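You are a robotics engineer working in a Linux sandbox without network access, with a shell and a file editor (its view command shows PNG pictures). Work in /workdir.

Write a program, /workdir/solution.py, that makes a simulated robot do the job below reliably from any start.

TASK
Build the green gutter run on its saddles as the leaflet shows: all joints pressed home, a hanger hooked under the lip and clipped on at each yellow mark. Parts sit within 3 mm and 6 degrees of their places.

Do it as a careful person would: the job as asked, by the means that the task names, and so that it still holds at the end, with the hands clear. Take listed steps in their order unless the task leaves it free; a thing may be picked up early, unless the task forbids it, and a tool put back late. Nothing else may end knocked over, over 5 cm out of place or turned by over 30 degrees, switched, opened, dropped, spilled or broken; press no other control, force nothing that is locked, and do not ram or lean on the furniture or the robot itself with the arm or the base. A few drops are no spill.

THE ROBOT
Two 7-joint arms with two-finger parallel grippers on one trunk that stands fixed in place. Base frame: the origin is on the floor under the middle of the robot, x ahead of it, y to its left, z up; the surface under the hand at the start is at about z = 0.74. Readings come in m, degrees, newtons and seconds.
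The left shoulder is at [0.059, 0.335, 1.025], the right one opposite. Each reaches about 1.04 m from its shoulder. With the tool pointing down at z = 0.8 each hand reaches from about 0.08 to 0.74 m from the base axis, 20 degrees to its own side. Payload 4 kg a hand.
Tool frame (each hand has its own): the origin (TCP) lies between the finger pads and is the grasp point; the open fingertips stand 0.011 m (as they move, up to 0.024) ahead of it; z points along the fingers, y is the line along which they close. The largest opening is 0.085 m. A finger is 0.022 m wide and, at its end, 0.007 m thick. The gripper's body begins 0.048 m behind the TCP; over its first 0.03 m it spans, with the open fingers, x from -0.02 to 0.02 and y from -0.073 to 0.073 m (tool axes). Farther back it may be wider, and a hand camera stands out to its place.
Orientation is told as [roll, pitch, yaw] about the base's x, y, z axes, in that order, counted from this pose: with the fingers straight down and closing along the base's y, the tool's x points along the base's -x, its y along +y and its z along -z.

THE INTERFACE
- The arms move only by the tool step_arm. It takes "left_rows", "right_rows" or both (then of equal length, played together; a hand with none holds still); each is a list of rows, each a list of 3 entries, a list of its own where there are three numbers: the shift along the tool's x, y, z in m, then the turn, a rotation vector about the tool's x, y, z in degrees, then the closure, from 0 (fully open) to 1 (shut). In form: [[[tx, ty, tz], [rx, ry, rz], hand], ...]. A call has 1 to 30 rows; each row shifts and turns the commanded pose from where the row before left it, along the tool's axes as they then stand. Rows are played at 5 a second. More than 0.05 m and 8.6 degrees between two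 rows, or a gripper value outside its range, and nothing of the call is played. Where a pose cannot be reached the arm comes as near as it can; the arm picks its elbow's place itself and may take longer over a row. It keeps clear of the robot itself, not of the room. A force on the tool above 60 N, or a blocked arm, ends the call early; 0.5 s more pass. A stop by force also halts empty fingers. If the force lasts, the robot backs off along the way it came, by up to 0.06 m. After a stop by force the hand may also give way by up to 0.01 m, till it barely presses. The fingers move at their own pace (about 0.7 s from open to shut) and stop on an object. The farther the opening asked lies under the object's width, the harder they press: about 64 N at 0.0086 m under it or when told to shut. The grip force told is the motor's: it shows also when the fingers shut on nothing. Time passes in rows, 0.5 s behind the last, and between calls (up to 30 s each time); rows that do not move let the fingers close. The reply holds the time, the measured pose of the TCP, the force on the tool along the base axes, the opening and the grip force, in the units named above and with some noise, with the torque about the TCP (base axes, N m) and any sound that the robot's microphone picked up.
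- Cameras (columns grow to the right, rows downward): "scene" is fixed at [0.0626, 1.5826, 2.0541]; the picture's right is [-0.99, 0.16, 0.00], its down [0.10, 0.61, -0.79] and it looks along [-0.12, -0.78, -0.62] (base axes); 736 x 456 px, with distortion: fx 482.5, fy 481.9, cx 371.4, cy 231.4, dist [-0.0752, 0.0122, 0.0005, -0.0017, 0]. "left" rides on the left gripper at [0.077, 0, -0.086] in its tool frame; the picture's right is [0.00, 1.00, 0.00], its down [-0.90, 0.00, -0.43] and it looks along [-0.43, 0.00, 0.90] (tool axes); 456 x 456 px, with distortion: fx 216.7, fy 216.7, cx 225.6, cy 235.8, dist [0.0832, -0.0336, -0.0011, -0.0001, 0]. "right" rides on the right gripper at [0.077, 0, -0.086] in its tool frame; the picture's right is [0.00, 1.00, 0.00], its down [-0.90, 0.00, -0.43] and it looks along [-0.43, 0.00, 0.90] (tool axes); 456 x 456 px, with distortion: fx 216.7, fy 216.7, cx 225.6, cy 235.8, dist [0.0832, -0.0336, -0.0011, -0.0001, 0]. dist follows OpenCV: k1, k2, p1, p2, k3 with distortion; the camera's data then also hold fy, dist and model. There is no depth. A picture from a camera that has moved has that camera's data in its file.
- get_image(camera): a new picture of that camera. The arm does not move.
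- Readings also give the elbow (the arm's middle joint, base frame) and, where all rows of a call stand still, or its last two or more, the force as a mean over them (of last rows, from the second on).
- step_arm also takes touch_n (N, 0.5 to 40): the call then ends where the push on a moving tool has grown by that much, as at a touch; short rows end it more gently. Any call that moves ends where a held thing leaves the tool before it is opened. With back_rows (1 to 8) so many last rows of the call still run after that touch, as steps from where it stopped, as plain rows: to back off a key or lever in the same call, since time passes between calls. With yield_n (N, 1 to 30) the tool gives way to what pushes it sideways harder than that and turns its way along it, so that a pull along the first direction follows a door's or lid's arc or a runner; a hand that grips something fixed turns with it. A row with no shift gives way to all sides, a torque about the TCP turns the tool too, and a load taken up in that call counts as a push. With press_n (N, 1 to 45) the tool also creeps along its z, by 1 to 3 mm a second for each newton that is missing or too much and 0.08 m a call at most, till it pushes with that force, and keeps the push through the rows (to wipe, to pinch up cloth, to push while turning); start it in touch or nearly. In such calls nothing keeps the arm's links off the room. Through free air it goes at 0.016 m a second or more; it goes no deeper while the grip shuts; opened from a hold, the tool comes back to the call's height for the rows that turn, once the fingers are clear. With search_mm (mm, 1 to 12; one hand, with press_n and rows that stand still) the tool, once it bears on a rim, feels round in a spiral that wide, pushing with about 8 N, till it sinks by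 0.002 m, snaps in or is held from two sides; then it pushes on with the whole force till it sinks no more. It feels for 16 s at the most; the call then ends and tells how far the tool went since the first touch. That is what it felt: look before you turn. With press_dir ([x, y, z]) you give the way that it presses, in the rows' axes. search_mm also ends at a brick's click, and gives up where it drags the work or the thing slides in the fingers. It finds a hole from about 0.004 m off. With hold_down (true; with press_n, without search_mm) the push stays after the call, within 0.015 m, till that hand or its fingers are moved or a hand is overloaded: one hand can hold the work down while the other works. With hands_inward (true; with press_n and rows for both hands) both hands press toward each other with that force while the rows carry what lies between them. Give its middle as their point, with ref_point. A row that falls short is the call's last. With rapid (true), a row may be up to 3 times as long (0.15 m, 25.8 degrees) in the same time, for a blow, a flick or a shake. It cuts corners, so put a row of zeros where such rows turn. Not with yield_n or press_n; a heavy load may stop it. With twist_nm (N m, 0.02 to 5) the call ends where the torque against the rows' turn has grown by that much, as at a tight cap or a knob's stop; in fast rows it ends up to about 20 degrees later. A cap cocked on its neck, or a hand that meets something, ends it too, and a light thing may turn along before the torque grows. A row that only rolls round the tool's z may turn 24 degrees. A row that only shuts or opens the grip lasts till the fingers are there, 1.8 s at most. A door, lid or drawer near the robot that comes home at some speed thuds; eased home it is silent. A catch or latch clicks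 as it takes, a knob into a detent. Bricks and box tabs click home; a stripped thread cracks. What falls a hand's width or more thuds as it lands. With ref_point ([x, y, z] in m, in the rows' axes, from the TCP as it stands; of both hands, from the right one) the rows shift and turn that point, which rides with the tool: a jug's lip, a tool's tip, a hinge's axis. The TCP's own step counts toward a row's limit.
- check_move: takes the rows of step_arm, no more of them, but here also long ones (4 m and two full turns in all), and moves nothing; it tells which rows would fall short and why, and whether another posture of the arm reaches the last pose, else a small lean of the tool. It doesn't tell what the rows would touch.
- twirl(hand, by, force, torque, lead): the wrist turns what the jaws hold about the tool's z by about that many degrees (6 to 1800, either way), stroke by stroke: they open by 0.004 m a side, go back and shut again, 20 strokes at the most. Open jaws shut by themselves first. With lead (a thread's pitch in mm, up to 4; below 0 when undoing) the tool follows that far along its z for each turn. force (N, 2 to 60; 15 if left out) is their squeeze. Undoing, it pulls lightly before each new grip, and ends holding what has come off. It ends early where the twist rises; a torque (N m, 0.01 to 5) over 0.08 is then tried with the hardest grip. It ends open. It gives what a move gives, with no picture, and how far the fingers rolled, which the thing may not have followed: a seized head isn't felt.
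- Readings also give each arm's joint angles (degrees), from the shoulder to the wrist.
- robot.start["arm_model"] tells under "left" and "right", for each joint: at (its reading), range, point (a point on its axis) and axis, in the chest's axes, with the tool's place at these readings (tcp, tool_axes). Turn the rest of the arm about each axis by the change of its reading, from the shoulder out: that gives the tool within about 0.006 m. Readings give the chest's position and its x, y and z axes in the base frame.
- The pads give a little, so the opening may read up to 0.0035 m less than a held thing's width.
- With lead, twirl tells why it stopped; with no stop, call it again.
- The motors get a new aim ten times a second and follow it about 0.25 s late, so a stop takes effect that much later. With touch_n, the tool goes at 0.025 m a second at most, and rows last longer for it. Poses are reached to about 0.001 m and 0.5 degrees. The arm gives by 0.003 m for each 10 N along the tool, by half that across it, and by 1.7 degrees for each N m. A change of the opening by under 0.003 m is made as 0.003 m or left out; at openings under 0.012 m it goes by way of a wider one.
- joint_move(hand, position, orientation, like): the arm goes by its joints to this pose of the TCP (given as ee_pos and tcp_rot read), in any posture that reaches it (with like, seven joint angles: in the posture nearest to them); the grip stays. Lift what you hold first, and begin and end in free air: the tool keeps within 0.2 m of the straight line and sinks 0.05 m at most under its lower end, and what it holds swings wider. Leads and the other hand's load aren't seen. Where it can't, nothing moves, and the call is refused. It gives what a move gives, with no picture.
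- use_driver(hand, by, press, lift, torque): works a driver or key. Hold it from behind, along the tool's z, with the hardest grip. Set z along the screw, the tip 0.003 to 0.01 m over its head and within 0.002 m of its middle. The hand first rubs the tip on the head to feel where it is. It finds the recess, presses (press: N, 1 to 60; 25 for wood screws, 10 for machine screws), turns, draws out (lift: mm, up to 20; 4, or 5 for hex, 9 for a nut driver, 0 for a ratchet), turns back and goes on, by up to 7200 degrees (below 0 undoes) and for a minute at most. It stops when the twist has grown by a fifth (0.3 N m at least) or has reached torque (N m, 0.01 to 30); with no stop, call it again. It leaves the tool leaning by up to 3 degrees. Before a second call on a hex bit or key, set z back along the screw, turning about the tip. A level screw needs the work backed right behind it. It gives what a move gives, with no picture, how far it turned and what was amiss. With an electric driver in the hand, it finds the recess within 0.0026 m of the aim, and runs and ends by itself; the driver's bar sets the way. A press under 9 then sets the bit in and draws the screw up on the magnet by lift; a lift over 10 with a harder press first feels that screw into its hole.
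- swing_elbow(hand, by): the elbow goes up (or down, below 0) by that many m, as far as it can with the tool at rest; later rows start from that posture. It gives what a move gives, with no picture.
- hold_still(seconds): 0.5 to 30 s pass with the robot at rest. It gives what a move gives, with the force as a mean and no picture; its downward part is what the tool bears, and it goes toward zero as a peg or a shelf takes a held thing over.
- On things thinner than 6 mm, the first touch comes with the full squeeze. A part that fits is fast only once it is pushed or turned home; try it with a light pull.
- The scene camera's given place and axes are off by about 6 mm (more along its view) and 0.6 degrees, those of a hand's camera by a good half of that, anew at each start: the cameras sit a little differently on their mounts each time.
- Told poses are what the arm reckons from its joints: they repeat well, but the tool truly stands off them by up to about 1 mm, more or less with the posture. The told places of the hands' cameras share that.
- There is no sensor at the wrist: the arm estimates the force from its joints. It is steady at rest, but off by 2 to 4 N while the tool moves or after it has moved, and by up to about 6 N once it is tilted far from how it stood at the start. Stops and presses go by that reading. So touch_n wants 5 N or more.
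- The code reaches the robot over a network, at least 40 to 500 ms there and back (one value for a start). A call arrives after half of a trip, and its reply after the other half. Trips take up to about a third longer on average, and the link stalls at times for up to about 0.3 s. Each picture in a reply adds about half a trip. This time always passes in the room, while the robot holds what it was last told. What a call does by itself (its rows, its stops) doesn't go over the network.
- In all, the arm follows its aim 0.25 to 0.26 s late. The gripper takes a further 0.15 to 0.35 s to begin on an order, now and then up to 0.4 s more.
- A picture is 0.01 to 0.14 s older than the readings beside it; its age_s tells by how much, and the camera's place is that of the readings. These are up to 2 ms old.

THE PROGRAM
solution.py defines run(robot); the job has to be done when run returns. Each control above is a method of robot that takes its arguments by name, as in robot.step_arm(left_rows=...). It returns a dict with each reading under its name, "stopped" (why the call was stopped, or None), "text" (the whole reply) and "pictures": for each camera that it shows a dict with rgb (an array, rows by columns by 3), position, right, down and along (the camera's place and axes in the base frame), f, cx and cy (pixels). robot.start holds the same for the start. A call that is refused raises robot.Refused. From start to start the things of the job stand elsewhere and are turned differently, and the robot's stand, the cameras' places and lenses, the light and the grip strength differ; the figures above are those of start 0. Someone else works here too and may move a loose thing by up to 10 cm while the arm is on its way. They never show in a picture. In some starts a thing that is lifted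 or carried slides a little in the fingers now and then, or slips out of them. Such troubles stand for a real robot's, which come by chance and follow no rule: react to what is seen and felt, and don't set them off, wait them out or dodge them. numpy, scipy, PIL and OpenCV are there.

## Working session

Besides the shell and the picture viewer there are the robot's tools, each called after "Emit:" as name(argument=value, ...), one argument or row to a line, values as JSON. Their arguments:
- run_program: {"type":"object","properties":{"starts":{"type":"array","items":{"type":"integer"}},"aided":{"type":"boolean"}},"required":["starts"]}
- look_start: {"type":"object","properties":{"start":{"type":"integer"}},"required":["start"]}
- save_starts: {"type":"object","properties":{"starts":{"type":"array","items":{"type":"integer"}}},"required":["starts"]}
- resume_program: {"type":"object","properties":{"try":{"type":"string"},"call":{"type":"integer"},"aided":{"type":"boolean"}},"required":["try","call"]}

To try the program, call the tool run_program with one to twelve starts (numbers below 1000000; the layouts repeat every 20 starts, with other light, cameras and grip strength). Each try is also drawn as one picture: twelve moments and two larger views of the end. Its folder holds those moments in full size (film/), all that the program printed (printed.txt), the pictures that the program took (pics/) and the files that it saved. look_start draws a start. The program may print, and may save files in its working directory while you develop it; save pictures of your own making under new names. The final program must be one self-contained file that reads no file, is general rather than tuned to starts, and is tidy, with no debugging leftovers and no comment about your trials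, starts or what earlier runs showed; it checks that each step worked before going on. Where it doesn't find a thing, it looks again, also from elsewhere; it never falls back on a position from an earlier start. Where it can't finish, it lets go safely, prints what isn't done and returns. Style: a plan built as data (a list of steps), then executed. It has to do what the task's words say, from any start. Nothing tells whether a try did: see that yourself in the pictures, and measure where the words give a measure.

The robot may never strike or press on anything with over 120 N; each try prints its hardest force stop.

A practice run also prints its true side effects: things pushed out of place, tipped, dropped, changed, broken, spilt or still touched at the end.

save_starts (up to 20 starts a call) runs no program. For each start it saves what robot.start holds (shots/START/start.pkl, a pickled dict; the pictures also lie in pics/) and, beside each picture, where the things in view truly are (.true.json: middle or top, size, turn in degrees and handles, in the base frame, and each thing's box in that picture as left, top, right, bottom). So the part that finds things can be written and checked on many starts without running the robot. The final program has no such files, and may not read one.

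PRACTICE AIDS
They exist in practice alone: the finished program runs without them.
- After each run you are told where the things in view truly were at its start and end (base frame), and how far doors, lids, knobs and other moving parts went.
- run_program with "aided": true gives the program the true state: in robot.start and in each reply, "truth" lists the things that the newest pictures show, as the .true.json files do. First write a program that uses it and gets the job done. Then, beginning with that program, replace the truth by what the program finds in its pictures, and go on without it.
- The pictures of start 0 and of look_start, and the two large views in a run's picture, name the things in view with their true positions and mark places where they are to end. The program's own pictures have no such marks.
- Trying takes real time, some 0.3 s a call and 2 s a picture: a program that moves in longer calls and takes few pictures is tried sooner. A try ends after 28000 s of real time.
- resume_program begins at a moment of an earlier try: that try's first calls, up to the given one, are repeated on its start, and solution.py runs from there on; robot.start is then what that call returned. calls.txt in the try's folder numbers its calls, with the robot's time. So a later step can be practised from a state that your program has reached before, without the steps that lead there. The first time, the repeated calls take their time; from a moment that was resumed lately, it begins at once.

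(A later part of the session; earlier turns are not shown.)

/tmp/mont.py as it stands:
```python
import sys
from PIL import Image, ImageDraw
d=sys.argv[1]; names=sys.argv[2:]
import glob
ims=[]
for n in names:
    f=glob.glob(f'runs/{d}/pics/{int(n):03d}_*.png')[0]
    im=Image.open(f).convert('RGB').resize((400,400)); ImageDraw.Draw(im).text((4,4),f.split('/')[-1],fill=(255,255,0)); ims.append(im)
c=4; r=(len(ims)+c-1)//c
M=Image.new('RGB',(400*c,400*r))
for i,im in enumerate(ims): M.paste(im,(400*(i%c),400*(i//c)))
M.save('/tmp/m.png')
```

View /tmp/m.png

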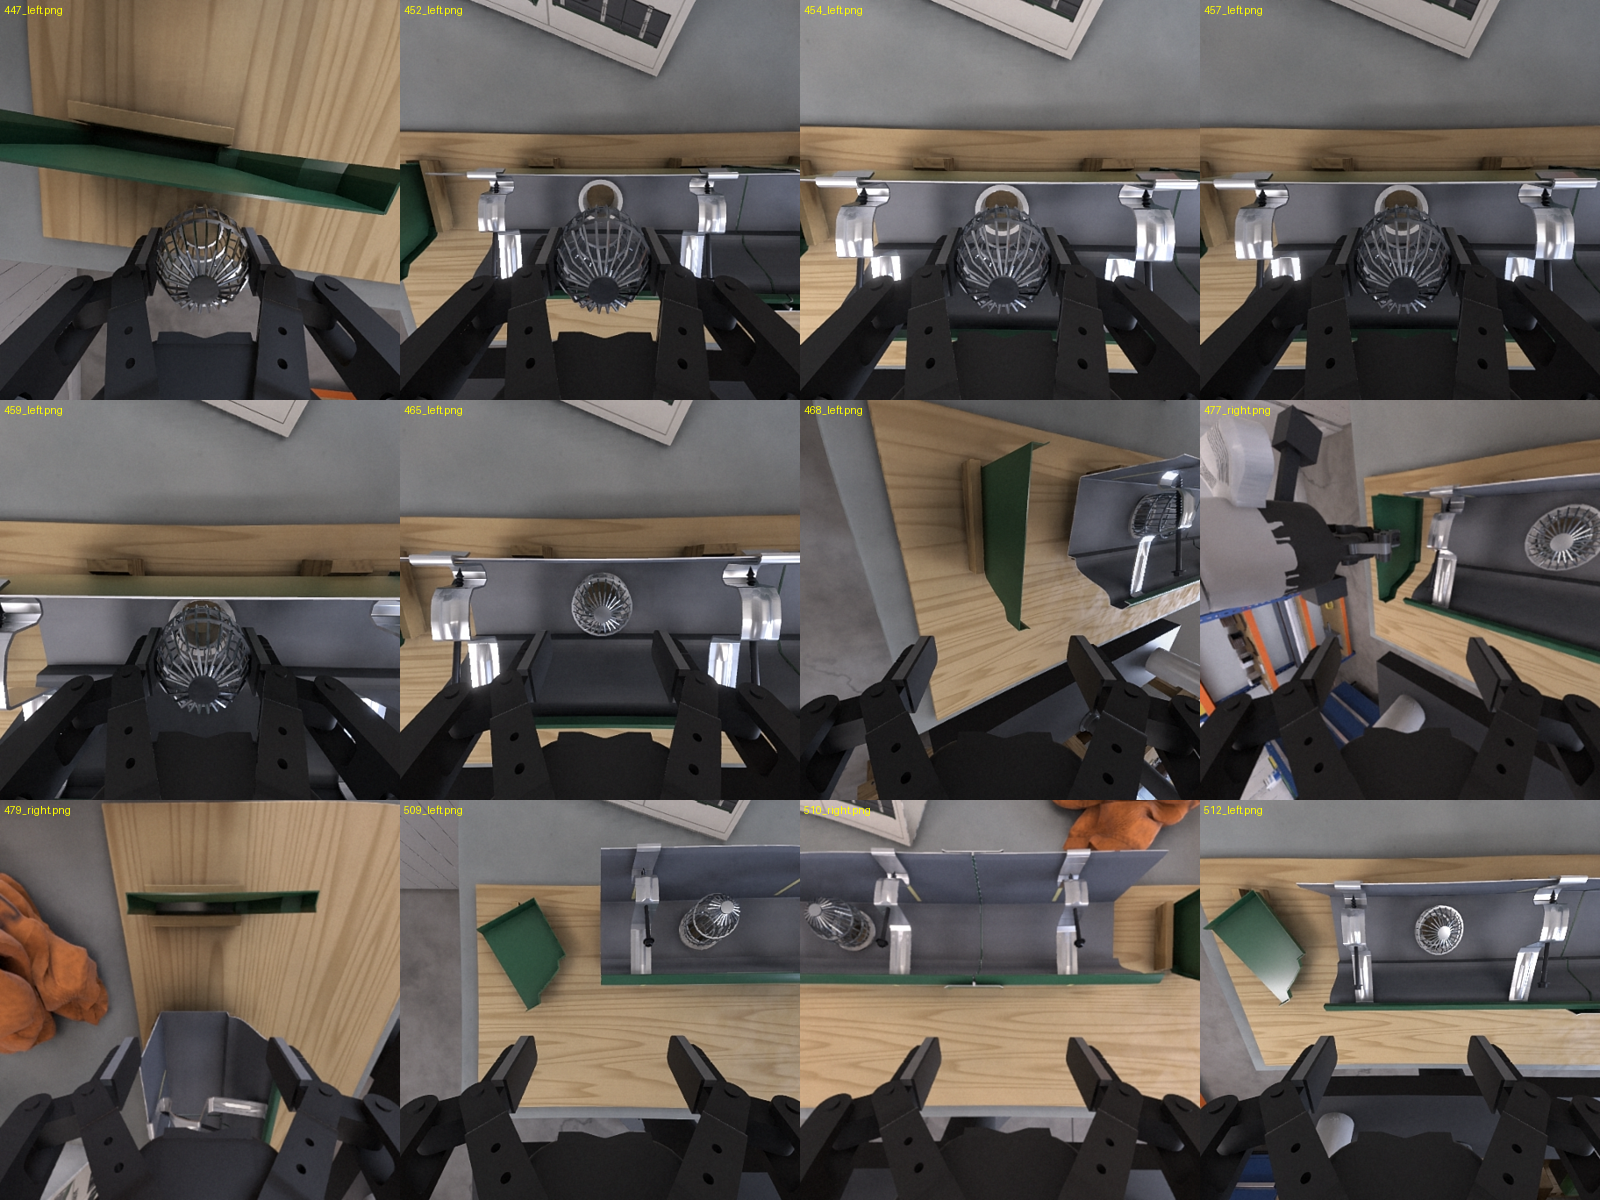

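```bash
cd /workdir; python3 /tmp/mont.py 124_start530 540 542 546 548 552 558 566 573 578 583 585 599; cat src/i_hands.py
```

```text
# ---------------------------------------------------------------- taking, carrying and laying down

STEEPEST = 60  # the most that a hand leans to turn a part over


class Handling(Bench):

    @property
    def loose(self):
        return [part for part in self.parts if part not in self.run]

    def fits(self, room, T, grip, closed=None, margin=3):
        """Whether the hand has room to come in along its fingers to a tool pose, and to shut there."""
        for width, back in (closed or grip.width, 0), *((grip.opening, back) for back in (0, 15, 30, 50, 75, 110, 160)):
            points = apply(T @ at(z=-back), hand_shape(round(width)).cloud)
            if points[:, 2].min() < self.level - 10 or room.touches(points, 2.5 if closed else margin):
                return False
        return apply(inv(self.board.T), points)[:, 0].max() < 200

    def shun(self, T):
        """A cost that keeps a grip that has failed from being tried again at once."""
        return 40 * sum(far < 10 and angle < 20 for far, angle in (apart(T, miss) for miss in self.misses))

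    def choose(self, parts, arms, places):
        """A part, hand and grip with room to take the part and reach to bring it to these places on the run."""
        options = []
        for part in parts:
            for rank, grip in enumerate(part.grips):
                for twin in part.twins(15):
                    T = twin @ grip.tool
                    poses = [T, T @ at(z=-50), *(self.long.T @ place @ grip.tool for place in places)]
                    cost = rank + sum(apart(T, poses[-1])) / 30 + self.shun(T)
                    options += [(cost + max(map(arm.stretch, poses)) / 30, part, twin, arm, grip)
                                for arm in arms if lean_of(T) < 50 and all(map(arm.reaches, poses))]
        rooms = {part: Room(self.without(part)) for part in parts}
        for margin in (20, 12, 3) if parts[0].shape.is_cage else (3,):  # with room to spare, it can be carried low
            for _, part, twin, arm, grip in sorted(options, key=lambda option: option[0]):
                if self.fits(rooms[part], twin @ grip.tool, grip, margin=margin):
                    part.T = twin
                    return part, arm, grip
        return None

    def above(self, T):
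        """The tool pose, back along the fingers, at which the open hand is over everything."""
        relief, points = Relief(self.things, 8), hand_shape(85).cloud
        poses = [T @ at(z=-back) for back in range(45, 250, 15)]
        return next((B for B in poses if relief.room(apply(B, points)) > 12), poses[-1])

    def look_again(self, part, arm, grip):
        """Brings the hand over a part for a last look. Returns False if the part is no longer where it was."""
        arm.jaws(OPEN)
        before, views = part.T, []
        normal = part.T[:3, 1] * -np.sign(part.shape.middle[1])
        attitudes = [None, (0, -25, 180)]
        if part.slot is not None and abs(normal[2]) < 0.5:  # from above, a standing cap is seen only edge on
            attitudes = [(lean * normal[1], -lean * normal[0], 180) for lean in (-30, 30)]
        for attitude in attitudes:
            over = self.viewpoint(arm, part.middle, attitude, 190) if attitude else self.above(part.T @ grip.tool)
            self.travel(arm, over)
            views.append(self.rig.look(arm))
            if fit([part], views, self.things, vec(4, 4, 0.1, 0.3, 0.3, 4), reaches=(9, 5, 3, 2)) > SEEN:
                if part.shape.is_round:
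                    part.T = spun_like(part.T, before)
                return part.shape.gap(before, part.T) < 5
            part.T = before
        self.misses.append(part.T @ grip.tool)
        part.lose()
        return False

    def pick(self, part, arm, grip):
        """Grips a part. Returns False if it is no longer where it was."""
        if not self.look_again(part, arm, grip):
            return False
        T = part.T @ grip.tool
        if apart(arm.T, T)[1] > 8 or np.hypot(*(inv(T) @ arm.T)[:2, 3]) > 15:
            self.travel(arm, self.above(T))
        arm.jaws(grip.opening)
        arm.settle(T @ at(z=-42), speed=80)
        self.grasp(part, arm, grip, T, blocked=arm.go(T, touch_n=14, may_stop=True))
        self.lift_off(arm)
        return True

    def grasp(self, part, arm, grip, T, blocked=None):
        """Shuts the fingers on a part, with the tool at this pose, and checks by their opening that they have it."""
        if not blocked:
            arm.jaws(grip.shut)
        if blocked or abs(arm.width - grip.width) > (3.5 if grip.width > 2 else 1.7) or arm.width < 0.8:
            arm.jaws(grip.opening)
            self.misses.append(T)
            part.lose()
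            raise Trouble(f"the fingers missed the {part.name}")
        off = unscrew(inv(arm.T) @ T) * (1, 0, 1, 0, 1, 0)  # the pads centre the part and turn it square to them
        arm.load, arm.grip, arm.held, arm.likeness = part, grip, screw(off) @ inv(grip.tool), None
        part.T, arm.trail = arm.T @ arm.held, []

    def draw_in(self, arm):
        """Moves a part that has just been gripped at the board's edge inward, so that it cannot topple off there."""
        part, relief = arm.load, Relief(self.without(arm.load), 4)
        middle = apply(inv(self.board.T), part.middle)[:2]
        inward = self.board.T[:3, :2] @ (middle.clip(*np.transpose([BOARD_X, BOARD_Y]) + [[32], [-32]]) - middle)
        for shift in (share * inward for share in (1, 0.8, 0.6, 0.4)):
            if np.linalg.norm(shift) > 3 and relief.room(apply(at(*shift) @ arm.T, arm.bulk)) > -3:
                lifted = at(z=3) @ arm.aim  # dragged by its foot, it would tilt between the pads
                arm.go(lifted, at(*shift) @ lifted, touch_n=11, may_stop=True)
                return

    def draw_out(self, arm):
        """Slides a part that has just been gripped out from under whatever overhangs it."""
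        others = self.without(arm.load) if arm.load.slot is None else self.without(arm.load, self.board)
        room, points = Room(others), apply(arm.T, arm.bulk[::2])

        def scrape(shift):
            aside = np.linspace((0, 0, 7), (*shift, 7), int(np.linalg.norm(shift) / 3) + 2)
            path = np.r_[aside, np.linspace((*shift, 7), (*shift, 140), 45)]
            return np.sum((4 - room.distances(points + path[:, None], 4).min(axis=0)) ** 2) + np.linalg.norm(shift) / 2

        if scrape((0, 0)) > 4:
            x, y = self.long.T[:2, :2].T
            shifts = [far * (np.cos(a) * x + np.sin(a) * y) for far in (0, 8, 20, 36, 45, 80)
                      for a in np.arange(8 if far else 1) * np.pi / 4]
            arm.go(at(z=7) @ arm.aim, at(*min(shifts, key=scrape), 7) @ arm.aim, speed=40)

    def lift_off(self, arm):
        """Notes how a part just gripped looks in the hand: before it can slide, unless it is hidden there."""

        def in_view(lift):
            eye = apply(arm.T, EYE)
            rays = apply(arm.load.T, arm.load.shape.cloud[::5]) - eye
            return np.mean(cast(eye + (0, 0, lift), rays, self.without(arm.load))[1] < 0.95) < 0.15

        wanted = arm.load.slot is None  # a cap is looked at by the other hand
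        if wanted and in_view(0):
            arm.likeness = Likeness(self.rig.look(arm), arm.load)
        self.draw_in(arm)
        self.draw_out(arm)
        if wanted and arm.likeness is None:
            arm.go(at(z=next(filter(in_view, range(0, 120, 10)), 120) + 10) @ arm.aim, speed=100)
            arm.likeness = Likeness(self.rig.look(arm), arm.load)
        arm.trail = []

    def take(self, parts, arms, places):
        """Takes one of these parts so that it can be brought to these places; returns the hand that has it."""
        for _ in range(10):
            for part in parts:
                if part.T is None:
                    self.seek(part)
            choice = self.choose(parts, arms, places)
            if choice is None:
                self.free_up(parts[0])
            elif self.pick(*choice):
                return choice[1]
        raise Trouble(f"the {parts[0].name} cannot be taken")

    def tool_for(self, arm, place):
        """The tool pose that has the held part at this place in the long gutter's frame."""
        return self.long.T @ place @ inv(arm.held)

    def bring(self, arm, place):
        """Carries the held part to a place by the run, and sets it there by sight."""
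        self.travel(arm, self.tool_for(arm, place))
        self.aim_at(arm, place)

    def aim_at(self, arm, place):
        for _ in range(3):
            self.sight(arm)
            off = arm.load.shape.gap(arm.load.T, self.long.T @ place)
            arm.aim = arm.T
            arm.settle(self.tool_for(arm, place), speed=30, spin=10)
            if off < 3:
                break
        arm.tare()

    def let_go(self, arm, opening=None):
        arm.load = None
        arm.jaws(opening or arm.grip.opening)

    def hold(self, arm, grips):
        """Takes hold of the run with the first of these grips that the hand can reach."""
        room = Room(self.things)
        grip = next((grip for grip in grips if arm.reaches(at(z=60) @ self.long.T @ grip.tool)
                     and self.fits(room, self.long.T @ grip.tool, grip, grip.width + 12)), None)
        if grip is None:
            raise Trouble(f"the {arm.side} hand finds no hold on the run")
        arm.jaws(grip.opening)
        self.travel(arm, self.above(self.long.T @ grip.tool))
        arm.settle(self.long.T @ grip.tool @ at(z=-48), speed=80)
        if arm.go(self.long.T @ grip.tool, touch_n=14, may_stop=True):
            raise Trouble("the fingers met something at the run")
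        arm.jaws(0)
        arm.tare()
        self.posted.append(arm)

    def hold_run(self, arm):
        """Takes hold of the run toward the hand's own end: by the back wall, or else by the cap."""
        whole, cap = self.named("short gutter") in self.run, self.named(f"{arm.side} cap")
        left_ys, right_ys = ((70, 0, -30), (-310, -225)) if whole else ((140, 70, 0), (-95,))
        grips = wall_grips(left_ys if arm is self.left else right_ys)
        self.hold(arm, grips + (cap_grips(cap) if cap in self.run else []))

    def draw_to(self, goals, within):
        """Takes the hands that hold the run to these poses, making up for how far the arms give.

        It stops short where the run bears on a saddle's cheek, since more of a pull would drag the board."""
        for _ in range(5):
            for arm in goals:
                arm.aim = arm.T
            self.rig.go({arm: [T] for arm, T in goals.items()}, speed=15, spin=10, pause=2)
            across = abs(sum(arm.force for arm in goals) @ self.long.T[:3, 0])
            if across > 8 or max(apart(arm.T, T)[0] for arm, T in goals.items()) < within:
                break

    def release_run(self):
        for arm in self.posted:
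            arm.jaws(arm.width + 16)
        for arm in self.posted:
            self.withdraw(arm)
            arm.jaws(OPEN)
        self.posted = []

    # ---- laying down and turning over

    def free_spots(self, part):
        """The roomiest places on the board's front strip."""
        points = np.concatenate([apply(inv(self.board.T) @ thing.T, thing.shape.cloud) for thing in self.without(part)])
        spots = np.array([(x, y) for x in (-165, -150, -180) for y in range(-480, 290, 15)], float)
        room = cKDTree(points[points[:, 2] > BOARD_TOP + 3, :2]).query(spots)[0].clip(None, 90)
        far = np.abs(spots - (-165, apply(inv(self.board.T), part.middle)[1])) @ (0.7, 0.04)
        chosen = []
        for spot in spots[np.argsort(far - room)]:
            if len(chosen) < 7 and all(np.linalg.norm(spot - other) > 40 for other in chosen):
                chosen.append(spot)
        return chosen

    def restings(self, part, tool):
        """The ways to hold a part so that it falls into one of its rests when let go, as cost and orientation.

        tool is the tool's pose in the part's frame. The orientation is None for a cap's slot."""
        for rank, (rest, basin) in enumerate(part.rests):
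            lean, axis = lean_of(rest @ tool), unit(np.cross((0, 0, -1), (rest @ tool)[:3, 2]))
            for tilt in {max(lean - most, 0) for most in (45, STEEPEST)}:
                for heading in (0, 30, -30, 60, -60, 90, -90, 135, -135, 180) if tilt <= basin else ():
                    cost = 150 * rank + 1.5 * tilt + (lean - tilt) / 2 + abs(heading) / 5
                    if part.slot is None or rank:
                        yield cost, turn("z", heading) @ screw(np.r_[0, 0, 0, -np.radians(tilt) * axis]) @ rest
                    elif heading == 0:
                        yield cost, None

    def landing(self, part, arm, grip, orientation, spots, room):
        """The tool pose with which a hand can lay a part down in this orientation, if there is one."""
        if orientation is None:
            places = [self.board.T @ at(x) @ part.slot for x in (0, -45, 30)]
        else:
            middle, low = apply(orientation, part.shape.middle), apply(orientation, part.shape.cloud)[:, 2].min()
            places = [self.board.T @ at(*(spot - middle[:2]), BOARD_TOP - low) @ orientation for spot in spots]
        for place in places:
            T, points = place @ grip.tool, apply(place, part.shape.cloud[::3])
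            if (arm.reaches(T) and arm.reaches(T @ at(z=-70)) and arm.reaches(at(z=60) @ T)
                    and (orientation is None or not room.touches(points + (0, 0, 13), 12))
                    and self.fits(room, T, grip)):
                return T
        return None

    def set_down(self, arm, T):
        """Lowers the held part till the board bears it, feeling for the gap of a slot, and lets go."""
        part, place = arm.load, T @ arm.held
        standing = part.slot is not None and place[2, 2] > 0.9
        self.travel(arm, at(z=55) @ T, sag=35)
        if standing and arm.grip not in part.grips:
            self.sight_swing(arm)
            T = place @ inv(arm.held)
            arm.settle(at(z=30) @ T, speed=60)
        arm.go(at(z=-2) @ T, touch_n=7, may_stop=True)
        if standing and arm.T[2, 3] > T[2, 3] + 9:
            arm.feel_for_gap()
        arm.go(arm.T, speed=20)
        self.let_go(arm)
        part.lose()
        self.withdraw(arm, 90)

    def put_down(self, arm):
        """Lays down what a hand holds, as well as its grip allows."""
        part, spots, room = arm.load, self.free_spots(arm.load), Room(self.without(arm.load))
        grip = Grip(inv(arm.held), arm.grip.opening, arm.grip.shut, arm.grip.width)
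        as_held = inv(self.board.T) @ pose(rotation=part.T[:3, :3])
        for _, orientation in [*sorted(self.restings(part, grip.tool), key=lambda entry: entry[0]), (0, as_held)]:
            T = self.landing(part, arm, grip, orientation, spots, room)
            if T is not None:
                return self.set_down(arm, T)
        return self.set_down(arm, at(z=-Relief(self.without(part)).room(apply(arm.T, arm.bulk))) @ arm.T)

    def relay(self, part):
        """Takes a part any way it can be taken and lays it down in a better way. Returns False if there is none."""
        room, whole_room, spots = Room(self.without(part)), Room(self.things), self.free_spots(part)
        options = [(cost + lean_of(T) / 2 + grip.weakness(part.shape) + self.shun(T), twin, grip, orientation)
                   for twin in part.twins(45) for grip in part.pinches for T in [twin @ grip.tool]
                   if lean_of(T) <= STEEPEST and grip.weakness(part.shape) < 90
                   for cost, orientation in self.restings(part, grip.tool)]
        free = {}
        for _, twin, grip, orientation in sorted(options, key=lambda option: option[0]):
            T, key = twin @ grip.tool, (id(twin), grip)
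            for arm in sorted(self.rig.arms, key=lambda arm: -arm.sign * T[1, 3]):
                if not (arm.reaches(T) and arm.reaches(T @ at(z=-70))):
                    continue
                if key not in free:
                    free[key] = self.fits(room, T, grip) and self.fits(whole_room, T, grip, grip.width + 8)
                landing = self.landing(part, arm, grip, orientation, spots, room) if free[key] else None
                if landing is not None and arm.can_pass(at(z=120) @ T, T, at(z=60) @ T, at(z=60) @ landing, landing):
                    part.T = twin
                    if self.pick(part, arm, grip):
                        self.set_down(arm, landing @ inv(grip.tool) @ inv(arm.held))
                    return True
        return False

    def nudge(self, part):
        """Moves a part that lies in the gutter to the middle between two hangers. Returns False if it lies elsewhere.

        The fingertips push it from behind, or where a hanger leaves no room for that, draw it along from above."""
        x, y, z = apply(inv(self.long.T), part.middle)
        if len(self.marks) < 3 or abs(x) > 60 or z < 0:
            return False
        gap = int(y > self.marks[1])
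        arm = self.left if gap else self.right
        goal, room = np.mean(self.marks[gap:gap + 2]), np.diff(self.marks)[gap] / 2 - 32
        side, on_top = np.sign(y - goal), abs(y - goal) + 38 > room
        start = vec(np.clip(x, -5, 22), goal + side * min(abs(y - goal) + 55, room), 0)
        T = self.long.T @ at(*start) @ at(z=24 + fingertip(20)) @ down(270)
        self.hold_run(arm.other)
        arm.jaws(20)
        self.travel(arm, self.above(T))
        arm.settle(at(z=45) @ T, speed=80)
        on_top &= bool(arm.go(T, touch_n=6, may_stop=True))
        way = self.long.T[:3, :3] @ (vec(HOLE[0], goal + side * (-5 if on_top else 38), 0) - start)
        arm.go(at(*way) @ arm.aim, speed=20, may_stop=True, **({"press_n": 8} if on_top else {"touch_n": 14}))
        self.withdraw(arm, 90)
        self.release_run()
        part.lose()
        return True

    def free_up(self, part):
        """Lays a part so that it can be taken, or else moves a neighbour out of the way."""
        room = Room([part])
        near = [other for other in self.loose if other is part or other.T is not None and other.slot is None
                and room.touches(apply(other.T, other.shape.cloud), 70)]
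        for other in sorted(near, key=lambda other: np.linalg.norm(other.middle - part.middle)):
            if self.relay(other) or self.nudge(other):
                self.check_run()
                if other.T is None:
                    self.seek(other)
                return
        raise Trouble(f"there is no way to take the {part.name}")
```

View /tmp/m.png

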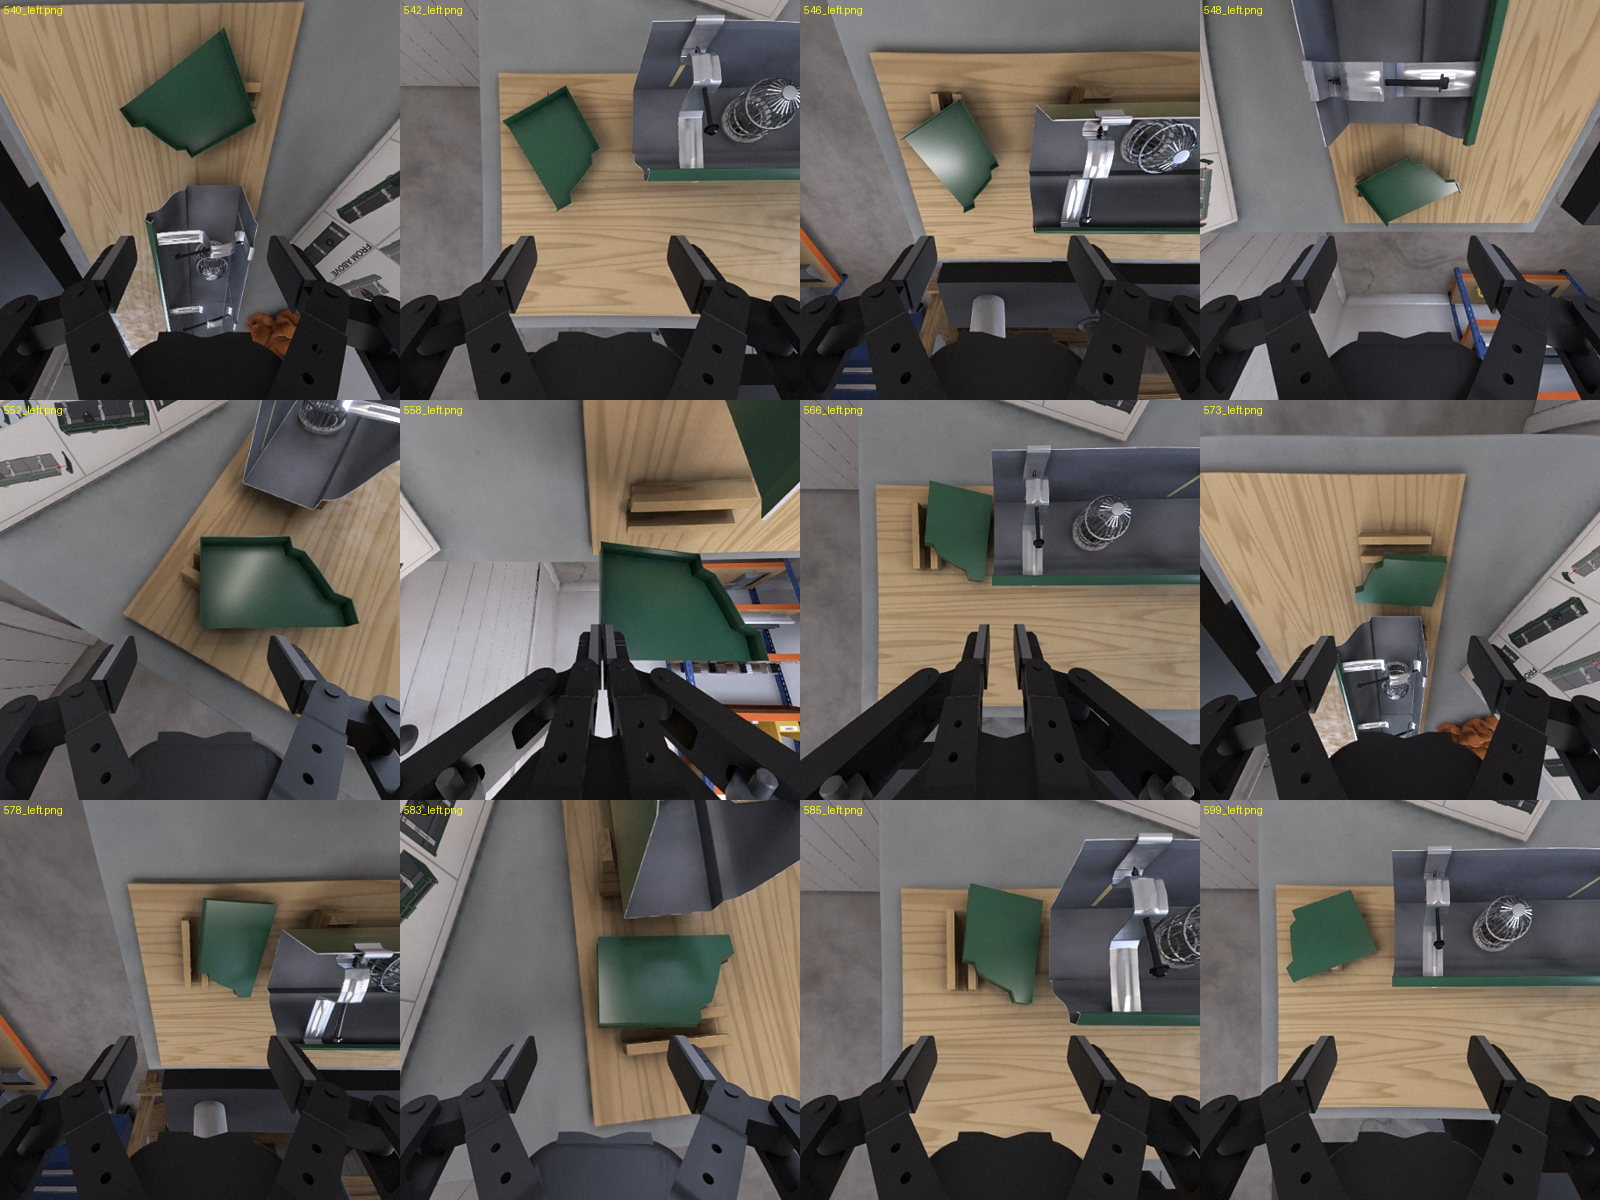

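```bash
cd /workdir; sed -n '438,480p' runs/124_start530/calls.txt | tr '\n' ';'; echo; cat dev/hooks.py; cat dev/mkres.sh; cat src/f_robot.py
```

```text
438 963.3 s get_image;439 968.4 s step_arm;440 968.5 s get_image;441 970.8 s step_arm;442 972.7 s step_arm;443 974.3 s step_arm;444 975.9 s step_arm;445 978.0 s step_arm;446 979.6 s step_arm;447 982.4 s step_arm;448 983.9 s step_arm;449 986.7 s step_arm;450 988.3 s step_arm;451 991.0 s step_arm;452 992.6 s step_arm;453 995.4 s step_arm;454 997.0 s step_arm;455 999.9 s step_arm;456 1001.5 s step_arm;457 1004.5 s step_arm;458 1006.0 s step_arm;459 1007.6 s step_arm;460 1010.6 s step_arm;461 1011.8 s step_arm;462 1013.0 s step_arm;463 1013.8 s step_arm;464 1015.3 s step_arm;465 1016.9 s step_arm;466 1017.9 s step_arm;467 1019.8 s step_arm;468 1025.0 s step_arm;469 1025.0 s get_image;470 1025.2 s get_image;471 1027.7 s step_arm;472 1027.8 s get_image;473 1027.9 s get_image;474 1031.1 s step_arm;475 1035.0 s step_arm;476 1036.0 s step_arm;477 1038.8 s step_arm;478 1040.2 s step_arm;479 1041.8 s step_arm;480 1045.6 s step_arm;


# ================= DEV HOOKS
import pickle,time,os,traceback
np.set_printoptions(suppress=True,precision=1,linewidth=200)
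_log=open('log.txt','w',buffering=1)
J=open('joints.txt','w',buffering=1)
def log(*a): print(*a,file=_log)
class D: n=0; job=None; truth=None; pic=0; G=np.zeros(3); t0=time.time(); depth=0
_NAMES={'long gutter':'long','short gutter':'short','left cap':'left-hand','right cap':'right-hand'}
def _truth(t):
    if not D.truth or t.name=='board': return ''
    c=[u for u in D.truth if _NAMES.get(t.name,t.name) in u['name']]
    if not c: return ''
    p=apply(t.T,t.shape.cloud); m=t.middle; u=min(c,key=lambda u:np.linalg.norm(np.array(u['centre'])*1000-m))
    return f"err{m-np.array(u['centre'])*1000} y{u.get('yaw')} t{u.get('tilt')}"
def _pose(t): return f"{t.name} {t.middle-D.G} {Rot.from_matrix(t.T[:3,:3]).as_euler('xyz',degrees=True)}"
_call=Rig.call
def call(self,control,**k):
    r=_call(self,control,**k); D.n+=1; l=self.now
    s=' '.join(x for x in l['text'].split('\n') if x.startswith('heard') or 'reach' in x)
    out=f"#{D.n} [{l['clock']:.0f}]"
    for a in self.arms:
        if f'{a.side}_rows' in k or k.get('hand')==a.side:
            st=stance(a.T); out+=f" {a.side[0].upper()}{st[:3]-D.G}{st[3:]} F{a.force.round().astype(int)} w{a.width:.1f} d{apart(a.T,a.aim)[0]:.1f}"
            J.write(f"{D.n} {a.side} {a.read('joint angles')} {a.read('elbow')*1000} {a.read('wrist_force')}\n")
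    log(out,(r or '')[:90],s[:70]); return r
Rig.call=call
def look(self,arm):
    r=self.robot.get_image(camera=arm.side); D.n+=1; D.truth=r.get('truth'); pic=r['pictures'][arm.side]
    v=View(pic,arm.camera,[a.hand for a in self.arms]); v.n=D.n; j=D.job
    pickle.dump(dict(pic={k:(cv2.imencode('.png',x)[1] if k=='rgb' else x) for k,x in pic.items()},side=arm.side,truth=D.truth,hands=[(a.T,a.width) for a in self.arms],error=arm.camera.error,wood=arm.camera.wood,
        things=[(t.name,t.T) for t in j.things],load=[j.things.index(a.load) if a.load in j.things else None for a in self.arms],run=[j.things.index(t) for t in j.run if t in j.things]),open(f'v{D.n:03d}.pkl','wb'))
    log(f"#{D.n} look {arm.side}"); return v
Rig.look=look
def _wrapfit(f,name):
    def g(things,*a,**k):
        D.depth+=1; before=things[0].T
        try: r=f(things,*a,**k)
        finally: D.depth-=1
        if not D.depth:
            t=things[0]; mv='' if before is None else f"moved{t.middle-apply(before,t.shape.middle)}"
            log(f"     {name} {r:.2f} n{getattr(fit0,'n',0) or getattr(globals()['fit'],'n',0)} {getattr(globals()['best_fit'],'all','') if name=='best' else ''} {_pose(t)} {mv} {_truth(t)}")
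        return r
    return g
fit0=fit; fit=_wrapfit(fit,'fit'); best_fit=_wrapfit(best_fit,'best')
_init=Bench.__init__
def init(self,robot): D.job=self; _init(self,robot)
Bench.__init__=init
def _wrapstep(cls,name):
    f=getattr(cls,name)
    def g(self,*a,**k):
        log(f"--- {name} {[getattr(x,'name',getattr(x,'side',x)) for x in a if not isinstance(x,(list,tuple,np.ndarray))]} real {time.time()-D.t0:.0f}")
        try: r=f(self,*a,**k)
        except Exception as e:
            log('!!!',name,type(e).__name__,e if isinstance(e,Trouble) else traceback.format_exc()); raise
        if name=='find_board': D.G=np.r_[np.round(self.long.T[:2,3]/10)*10,788]
        if name in('survey','read_marks'): log('marks',np.array(self.marks),'level',self.level,[a.camera.error for a in self.rig.arms])
        return r
    setattr(cls,name,g)
for _n in dir(Job):
    if _n.startswith('put_') or _n in STEPS_LOGGED: _wrapstep(Job,_n)

_follow=Likeness.follow
def follow(self,view,part,tool):
    r=_follow(self,view,part,tool); log(f"     follow {r:.2f} {Likeness.info[0]} {_pose(part)} {_truth(part)}"); return r
Likeness.follow=follow

# state for resumed runs
def _save(job,name):
    pickle.dump(dict(G=D.G,things=[t.T for t in (job.board,job.long,*job.parts)],seats=[p.seat for p in job.parts],run=[job.parts.index(p) for p in job.run[1:]],home=job.home,marks=job.marks,
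        cams=[(a.camera.error,a.camera.wood) for a in job.rig.arms],closure=[a.closure for a in job.rig.arms],aims=[a.aim for a in job.rig.arms]),open(name,'wb'))
def _load(job,name):
    d=pickle.load(open(name,'rb')); D.G=d['G']
    for t,T in zip((job.board,job.long,*job.parts),d['things']): t.T=T
    for p,s in zip(job.parts,d['seats']): p.seat=s
    job.run+=[job.parts[i] for i in d['run']]; job.home=d['home']; job.marks=d['marks']
    for a,c,cl,aim in zip(job.rig.arms,d['cams'],d['closure'],d['aims']): a.camera.error,a.camera.wood=c; a.closure=cl; a.aim=aim
_carry=Step.carry_out
def carry_out(self,job):
    if job.home is not None: _save(job,f's{D.n:03d}.pkl')
    log(f'=== {self.what} (state {D.n})'); return _carry(self,job)
Step.carry_out=carry_out
_can=Arm.can_pass
def can_pass(self,*way):
    r=_can(self,*way); D.n+=1; log(f'#{D.n} can_pass',self.side,r,stance(way[1])-np.r_[D.G,0,0,0],stance(way[-1])-np.r_[D.G,0,0,0]); return r
Arm.can_pass=can_pass
#!/bin/bash
# mkres.sh RUN_startS STATE [nsteps] [extra.py] : build a solution that resumes at that state
cat > /tmp/res.py <<E
def run(robot):
    pics=robot.start.setdefault('pictures',{})
    for k in ('left','right'):
        if k not in pics: pics[k]=pickle.load(open('/workdir/shots/0/start.pkl','rb'))['pictures'][k]
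    job=Job(robot); _load(job,'/workdir/runs/$1/s$(printf %03d $2).pkl'); D.n=$2
    steps=plan()
    steps[0].finished=True
    if len(job.marks)==3: steps[3].finished=True
    todo=[s for s in steps if not s.done(job)][:${3:-20}]
    if 'prepare' in globals(): todo=prepare(job,todo) or todo
    execute(job,todo)
E
[ -n "$4" ] && cat $4 >> /tmp/res.py
cd /workdir; ./build.sh /tmp/res.py

# ---------------------------------------------------------------- the robot

OPEN = 85.0
EYE = vec(77, 0, -86)  # a hand's camera in its tool frame


class Relief:
    """The height of the tallest thing at each place."""

    def __init__(self, things, margin=0):
        points = np.concatenate([apply(thing.T, thing.shape.cloud) for thing in things])
        self.low = points[:, :2].min(axis=0) - 40
        cells = ((points[:, :2] - self.low) / 2).astype(int)
        heights = np.full(cells.max(axis=0) + 20, points[:, 2].min(), np.float32)
        np.maximum.at(heights, tuple(cells.T), points[:, 2])
        self.heights = cv2.dilate(heights, np.ones((3 + margin // 2 * 2,) * 2))

    def room(self, points):
        """How far these points could sink before one of them touches."""
        cells = ((points[:, :2] - self.low) / 2).astype(int).clip(0, np.array(self.heights.shape) - 1)
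        return np.min(points[:, 2] - self.heights[tuple(cells.T)])


class Room:
    """How near points come to a set of things."""

    def __init__(self, things):
        self.tree = cKDTree(np.concatenate([apply(thing.T, thing.shape.cloud) for thing in things]))

    def distances(self, points, most):
        return self.tree.query(points, distance_upper_bound=most)[0].clip(None, most)

    def touches(self, points, margin):
        """Whether any of the points is within the margin of something."""
        return self.distances(points, margin).min() < margin


class Arm:
    """One arm: what it reads, what it was last told and what it holds."""

    def __init__(self, rig, side):
        self.rig, self.side, self.camera = rig, side, Camera()
        self.sign = 1 if side == "left" else -1
        self.shoulder = vec(59, self.sign * 335, 1025)
        self.aim, self.closure, self.zero = self.T, 0.0, np.zeros(3)
        self.trail = []  # the poses it has passed since it was last in free air
        self.load = self.grip = self.likeness = None  # the part in the hand, how it was gripped, and how it looked
        self.held = None  # that part's pose in the tool frame

    @property
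    def other(self):
        return self.rig.right if self is self.rig.left else self.rig.left

    def read(self, name):
        return np.array(self.rig.now[f"{self.side}_{name}"], float)

    @property
    def T(self):
        return at(*1000 * self.read("ee_pos")) @ turn("xyz", self.read("tcp_rot")) @ down(0)

    @property
    def width(self):
        return float(1000 * self.read("gripper_width"))

    @property
    def hand(self):
        return Thing("hand", hand_shape(round(self.width)), self.T)

    @property
    def bulk(self):
        """Points all over the hand and what it holds, in the tool frame."""
        points = hand_shape(round(self.width)).cloud
        return np.r_[points, apply(self.held, self.load.shape.cloud)] if self.load else points

    @property
    def force(self):
        return self.read("wrist_force") - self.zero

    @property
    def twisted(self):
        """Whether the arm has drifted far from its working posture."""
        return abs(self.read("joint angles")[2]) > 100 or self.read("joint angles")[5] < 10

    def note_free(self):
        """Notes that the hand is in free air, where it stands at what it was told."""
        self.aim, self.trail = self.T, []

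    def lose(self):
        part, self.load = self.load, None
        part.lose()
        self.jaws(self.grip.opening)  # they may have caught it again
        return Trouble(f"the {part.name} has slipped out of the hand")

    def tare(self):
        if np.linalg.norm(self.read("wrist_force")) > 14:
            raise Trouble(f"the {self.side} hand bears on something")
        self.zero = self.read("wrist_force")

    def stretch(self, T):
        """The distance from the shoulder to the wrist with the tool at this pose."""
        return np.linalg.norm(apply(T, (0, 0, -309.5)) - self.shoulder)

    def reaches(self, T):
        return 265 < self.stretch(T) < 708 and 55 < stance(T)[5] < 305

    def bent(self, T):
        """A tool pose, leaned toward the shoulder as far as it takes to keep the elbow from locking straight."""
        axis = unit(np.cross(inv(T)[:3] @ (*self.shoulder, 1), (0, 0, 1)))
        poses = (T @ screw(np.r_[0, 0, 0, np.radians(lean) * axis]) for lean in range(45))
        if self.stretch(T) > 722: log('BENT', self.side, self.stretch(T), stance(T))  # DEV
        return next((leaned for leaned in poses if self.stretch(leaned) < 722), T)

    def can_pass(self, *way):
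        """Asks the robot whether the arm could go through these poses."""
        corners = [stance(T) for T in (self.aim, *way)]
        poses = [from_stance(s) for a, b in zip(corners, corners[1:]) for s in np.linspace(a, b, 6)[1:]]
        rows = [self.row(A, B) for A, B in zip([self.aim, *poses], poses)]
        try:
            return "every row is in reach" in self.rig.robot.check_move(**{f"{self.side}_rows": rows})["text"]
        except self.rig.robot.Refused:
            return False

    def track(self, way, speed, spin, pause):
        """One pose for each row of a way through these poses."""
        last, poses = stance(self.aim), []
        for goal in (stance(self.bent(T)) for T in way):
            step = goal - last
            swing = np.linalg.norm(step[3:5]) + abs(step[5])
            rows = int(np.ceil(5 * max(np.linalg.norm(step[:3]) / speed, swing / spin, 0.1)))
            poses += [from_stance(last + step * min(k / rows, 1)) for k in range(1, rows + pause + 1)]
            last = goal
        return poses

    def row(self, A, B):
        six = unscrew(inv(A) @ B)
        return [(six[:3] / 1000).tolist(), np.degrees(six[3:]).tolist(), self.closure]

    def row_to(self, T):
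        last, self.aim = self.aim, T
        return self.row(last, T)

    def go(self, *way, **how):
        return self.rig.go({self: way}, **how)

    def settle(self, T, **how):
        """Goes to a pose in free air and makes up for what the arm falls short by."""
        self.go(T, **how)
        self.aim = self.T
        if apart(self.T, T)[0] > 0.6:
            self.go(T, speed=30)

    def creep(self, T, **how):
        """Goes on to a pose and makes up for how far the hand has strayed along y."""
        self.aim = at(y=np.clip(self.T[1, 3] - self.aim[1, 3], -1, 1)) @ self.aim
        return self.go(T, **how)

    def feel_for_gap(self):
        """Presses down lightly and feels round till what the hand holds sinks in."""
        rows = {f"{self.side}_rows": [self.row(self.T, self.T)] * 30}
        self.rig.call("step_arm", **rows, press_n=8, press_dir=(-self.T[2, :3]).tolist(), search_mm=6)
        self.aim = self.T

    def retrace(self):
        """Goes back into free air the way it came."""
        gaps = [sum(apart(self.T, T)) for T in self.trail]
        way = [self.T]
        for T in reversed(self.trail[:int(np.argmin(gaps)) or 1] if gaps else []):
            if sum(apart(way[-1], T)) > 2.5:
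                way.append(T)
        self.go(*way, speed=50, spin=15, may_stop=True)
        self.note_free()

    def jaws(self, width):
        closure = float(np.clip(1 - width / OPEN, 0, 1))
        if closure != self.closure:
            self.closure = closure
            self.go(self.aim, pause=0)


class Rig:
    """Both arms, their cameras and the microphone."""

    def __init__(self, robot):
        self.robot, self.now = robot, robot.start
        self.snaps = self.pops = 0  # how often a joint has been heard to go home, and to come apart
        self.arms = self.left, self.right = Arm(self, "left"), Arm(self, "right")
        self.first_views = [View(robot.start["pictures"][arm.side], arm.camera, [arm.hand]) for arm in self.arms]

    def ask(self, control, **arguments):
        """The robot's reply to a call. What it has heard meanwhile is counted."""
        reply = getattr(self.robot, control)(**arguments)
        heard = "".join(line for line in reply["text"].splitlines() if line.startswith("heard:"))
        self.snaps, self.pops = self.snaps + heard.count("snap"), self.pops + heard.count("pop")
        return reply

    def call(self, control, **arguments):
        """Makes a move; returns why it was stopped."""
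        self.now = self.ask(control, **arguments)
        for arm in self.arms:
            if arm.load:
                arm.load.T = arm.T @ arm.held
        return self.now["stopped"]

    def go(self, ways, speed=200.0, spin=40.0, pause=1, may_stop=False, **how):
        """Takes one arm or both along their ways; returns why that was stopped, if it may be."""
        tracks = {arm: arm.track(way, speed, spin, pause) for arm, way in ways.items()}
        length, pops = max(map(len, tracks.values())), self.pops
        for arm, way in ways.items():
            arm.trail += [arm.T, *way[:-1]]
        for first in range(0, length, 30):
            batch = range(first, min(first + 30, length))
            rows = {f"{arm.side}_rows": [arm.row_to(track[min(k, len(track) - 1)]) for k in batch]
                    for arm, track in tracks.items()}
            stopped = self.call("step_arm", **rows, **how)
            if self.pops > pops:
                raise Trouble("a joint has come apart")
            if stopped:
                for arm in tracks:
                    arm.aim = arm.T
                for arm in tracks:
                    if arm.load and "left the tool" in stopped and f"{arm.side} hand" in stopped:
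                        raise arm.lose()
                if may_stop:
                    return stopped
                if "left the tool" not in stopped:
                    raise Trouble(f"a move was stopped: {stopped}")
                return self.go({arm: way[-1:] for arm, way in ways.items()}, speed, spin, pause, **how)
        return None

    def look(self, arm):
        picture = self.ask("get_image", camera=arm.side)["pictures"][arm.side]
        return View(picture, arm.camera, [a.hand for a in self.arms])
```

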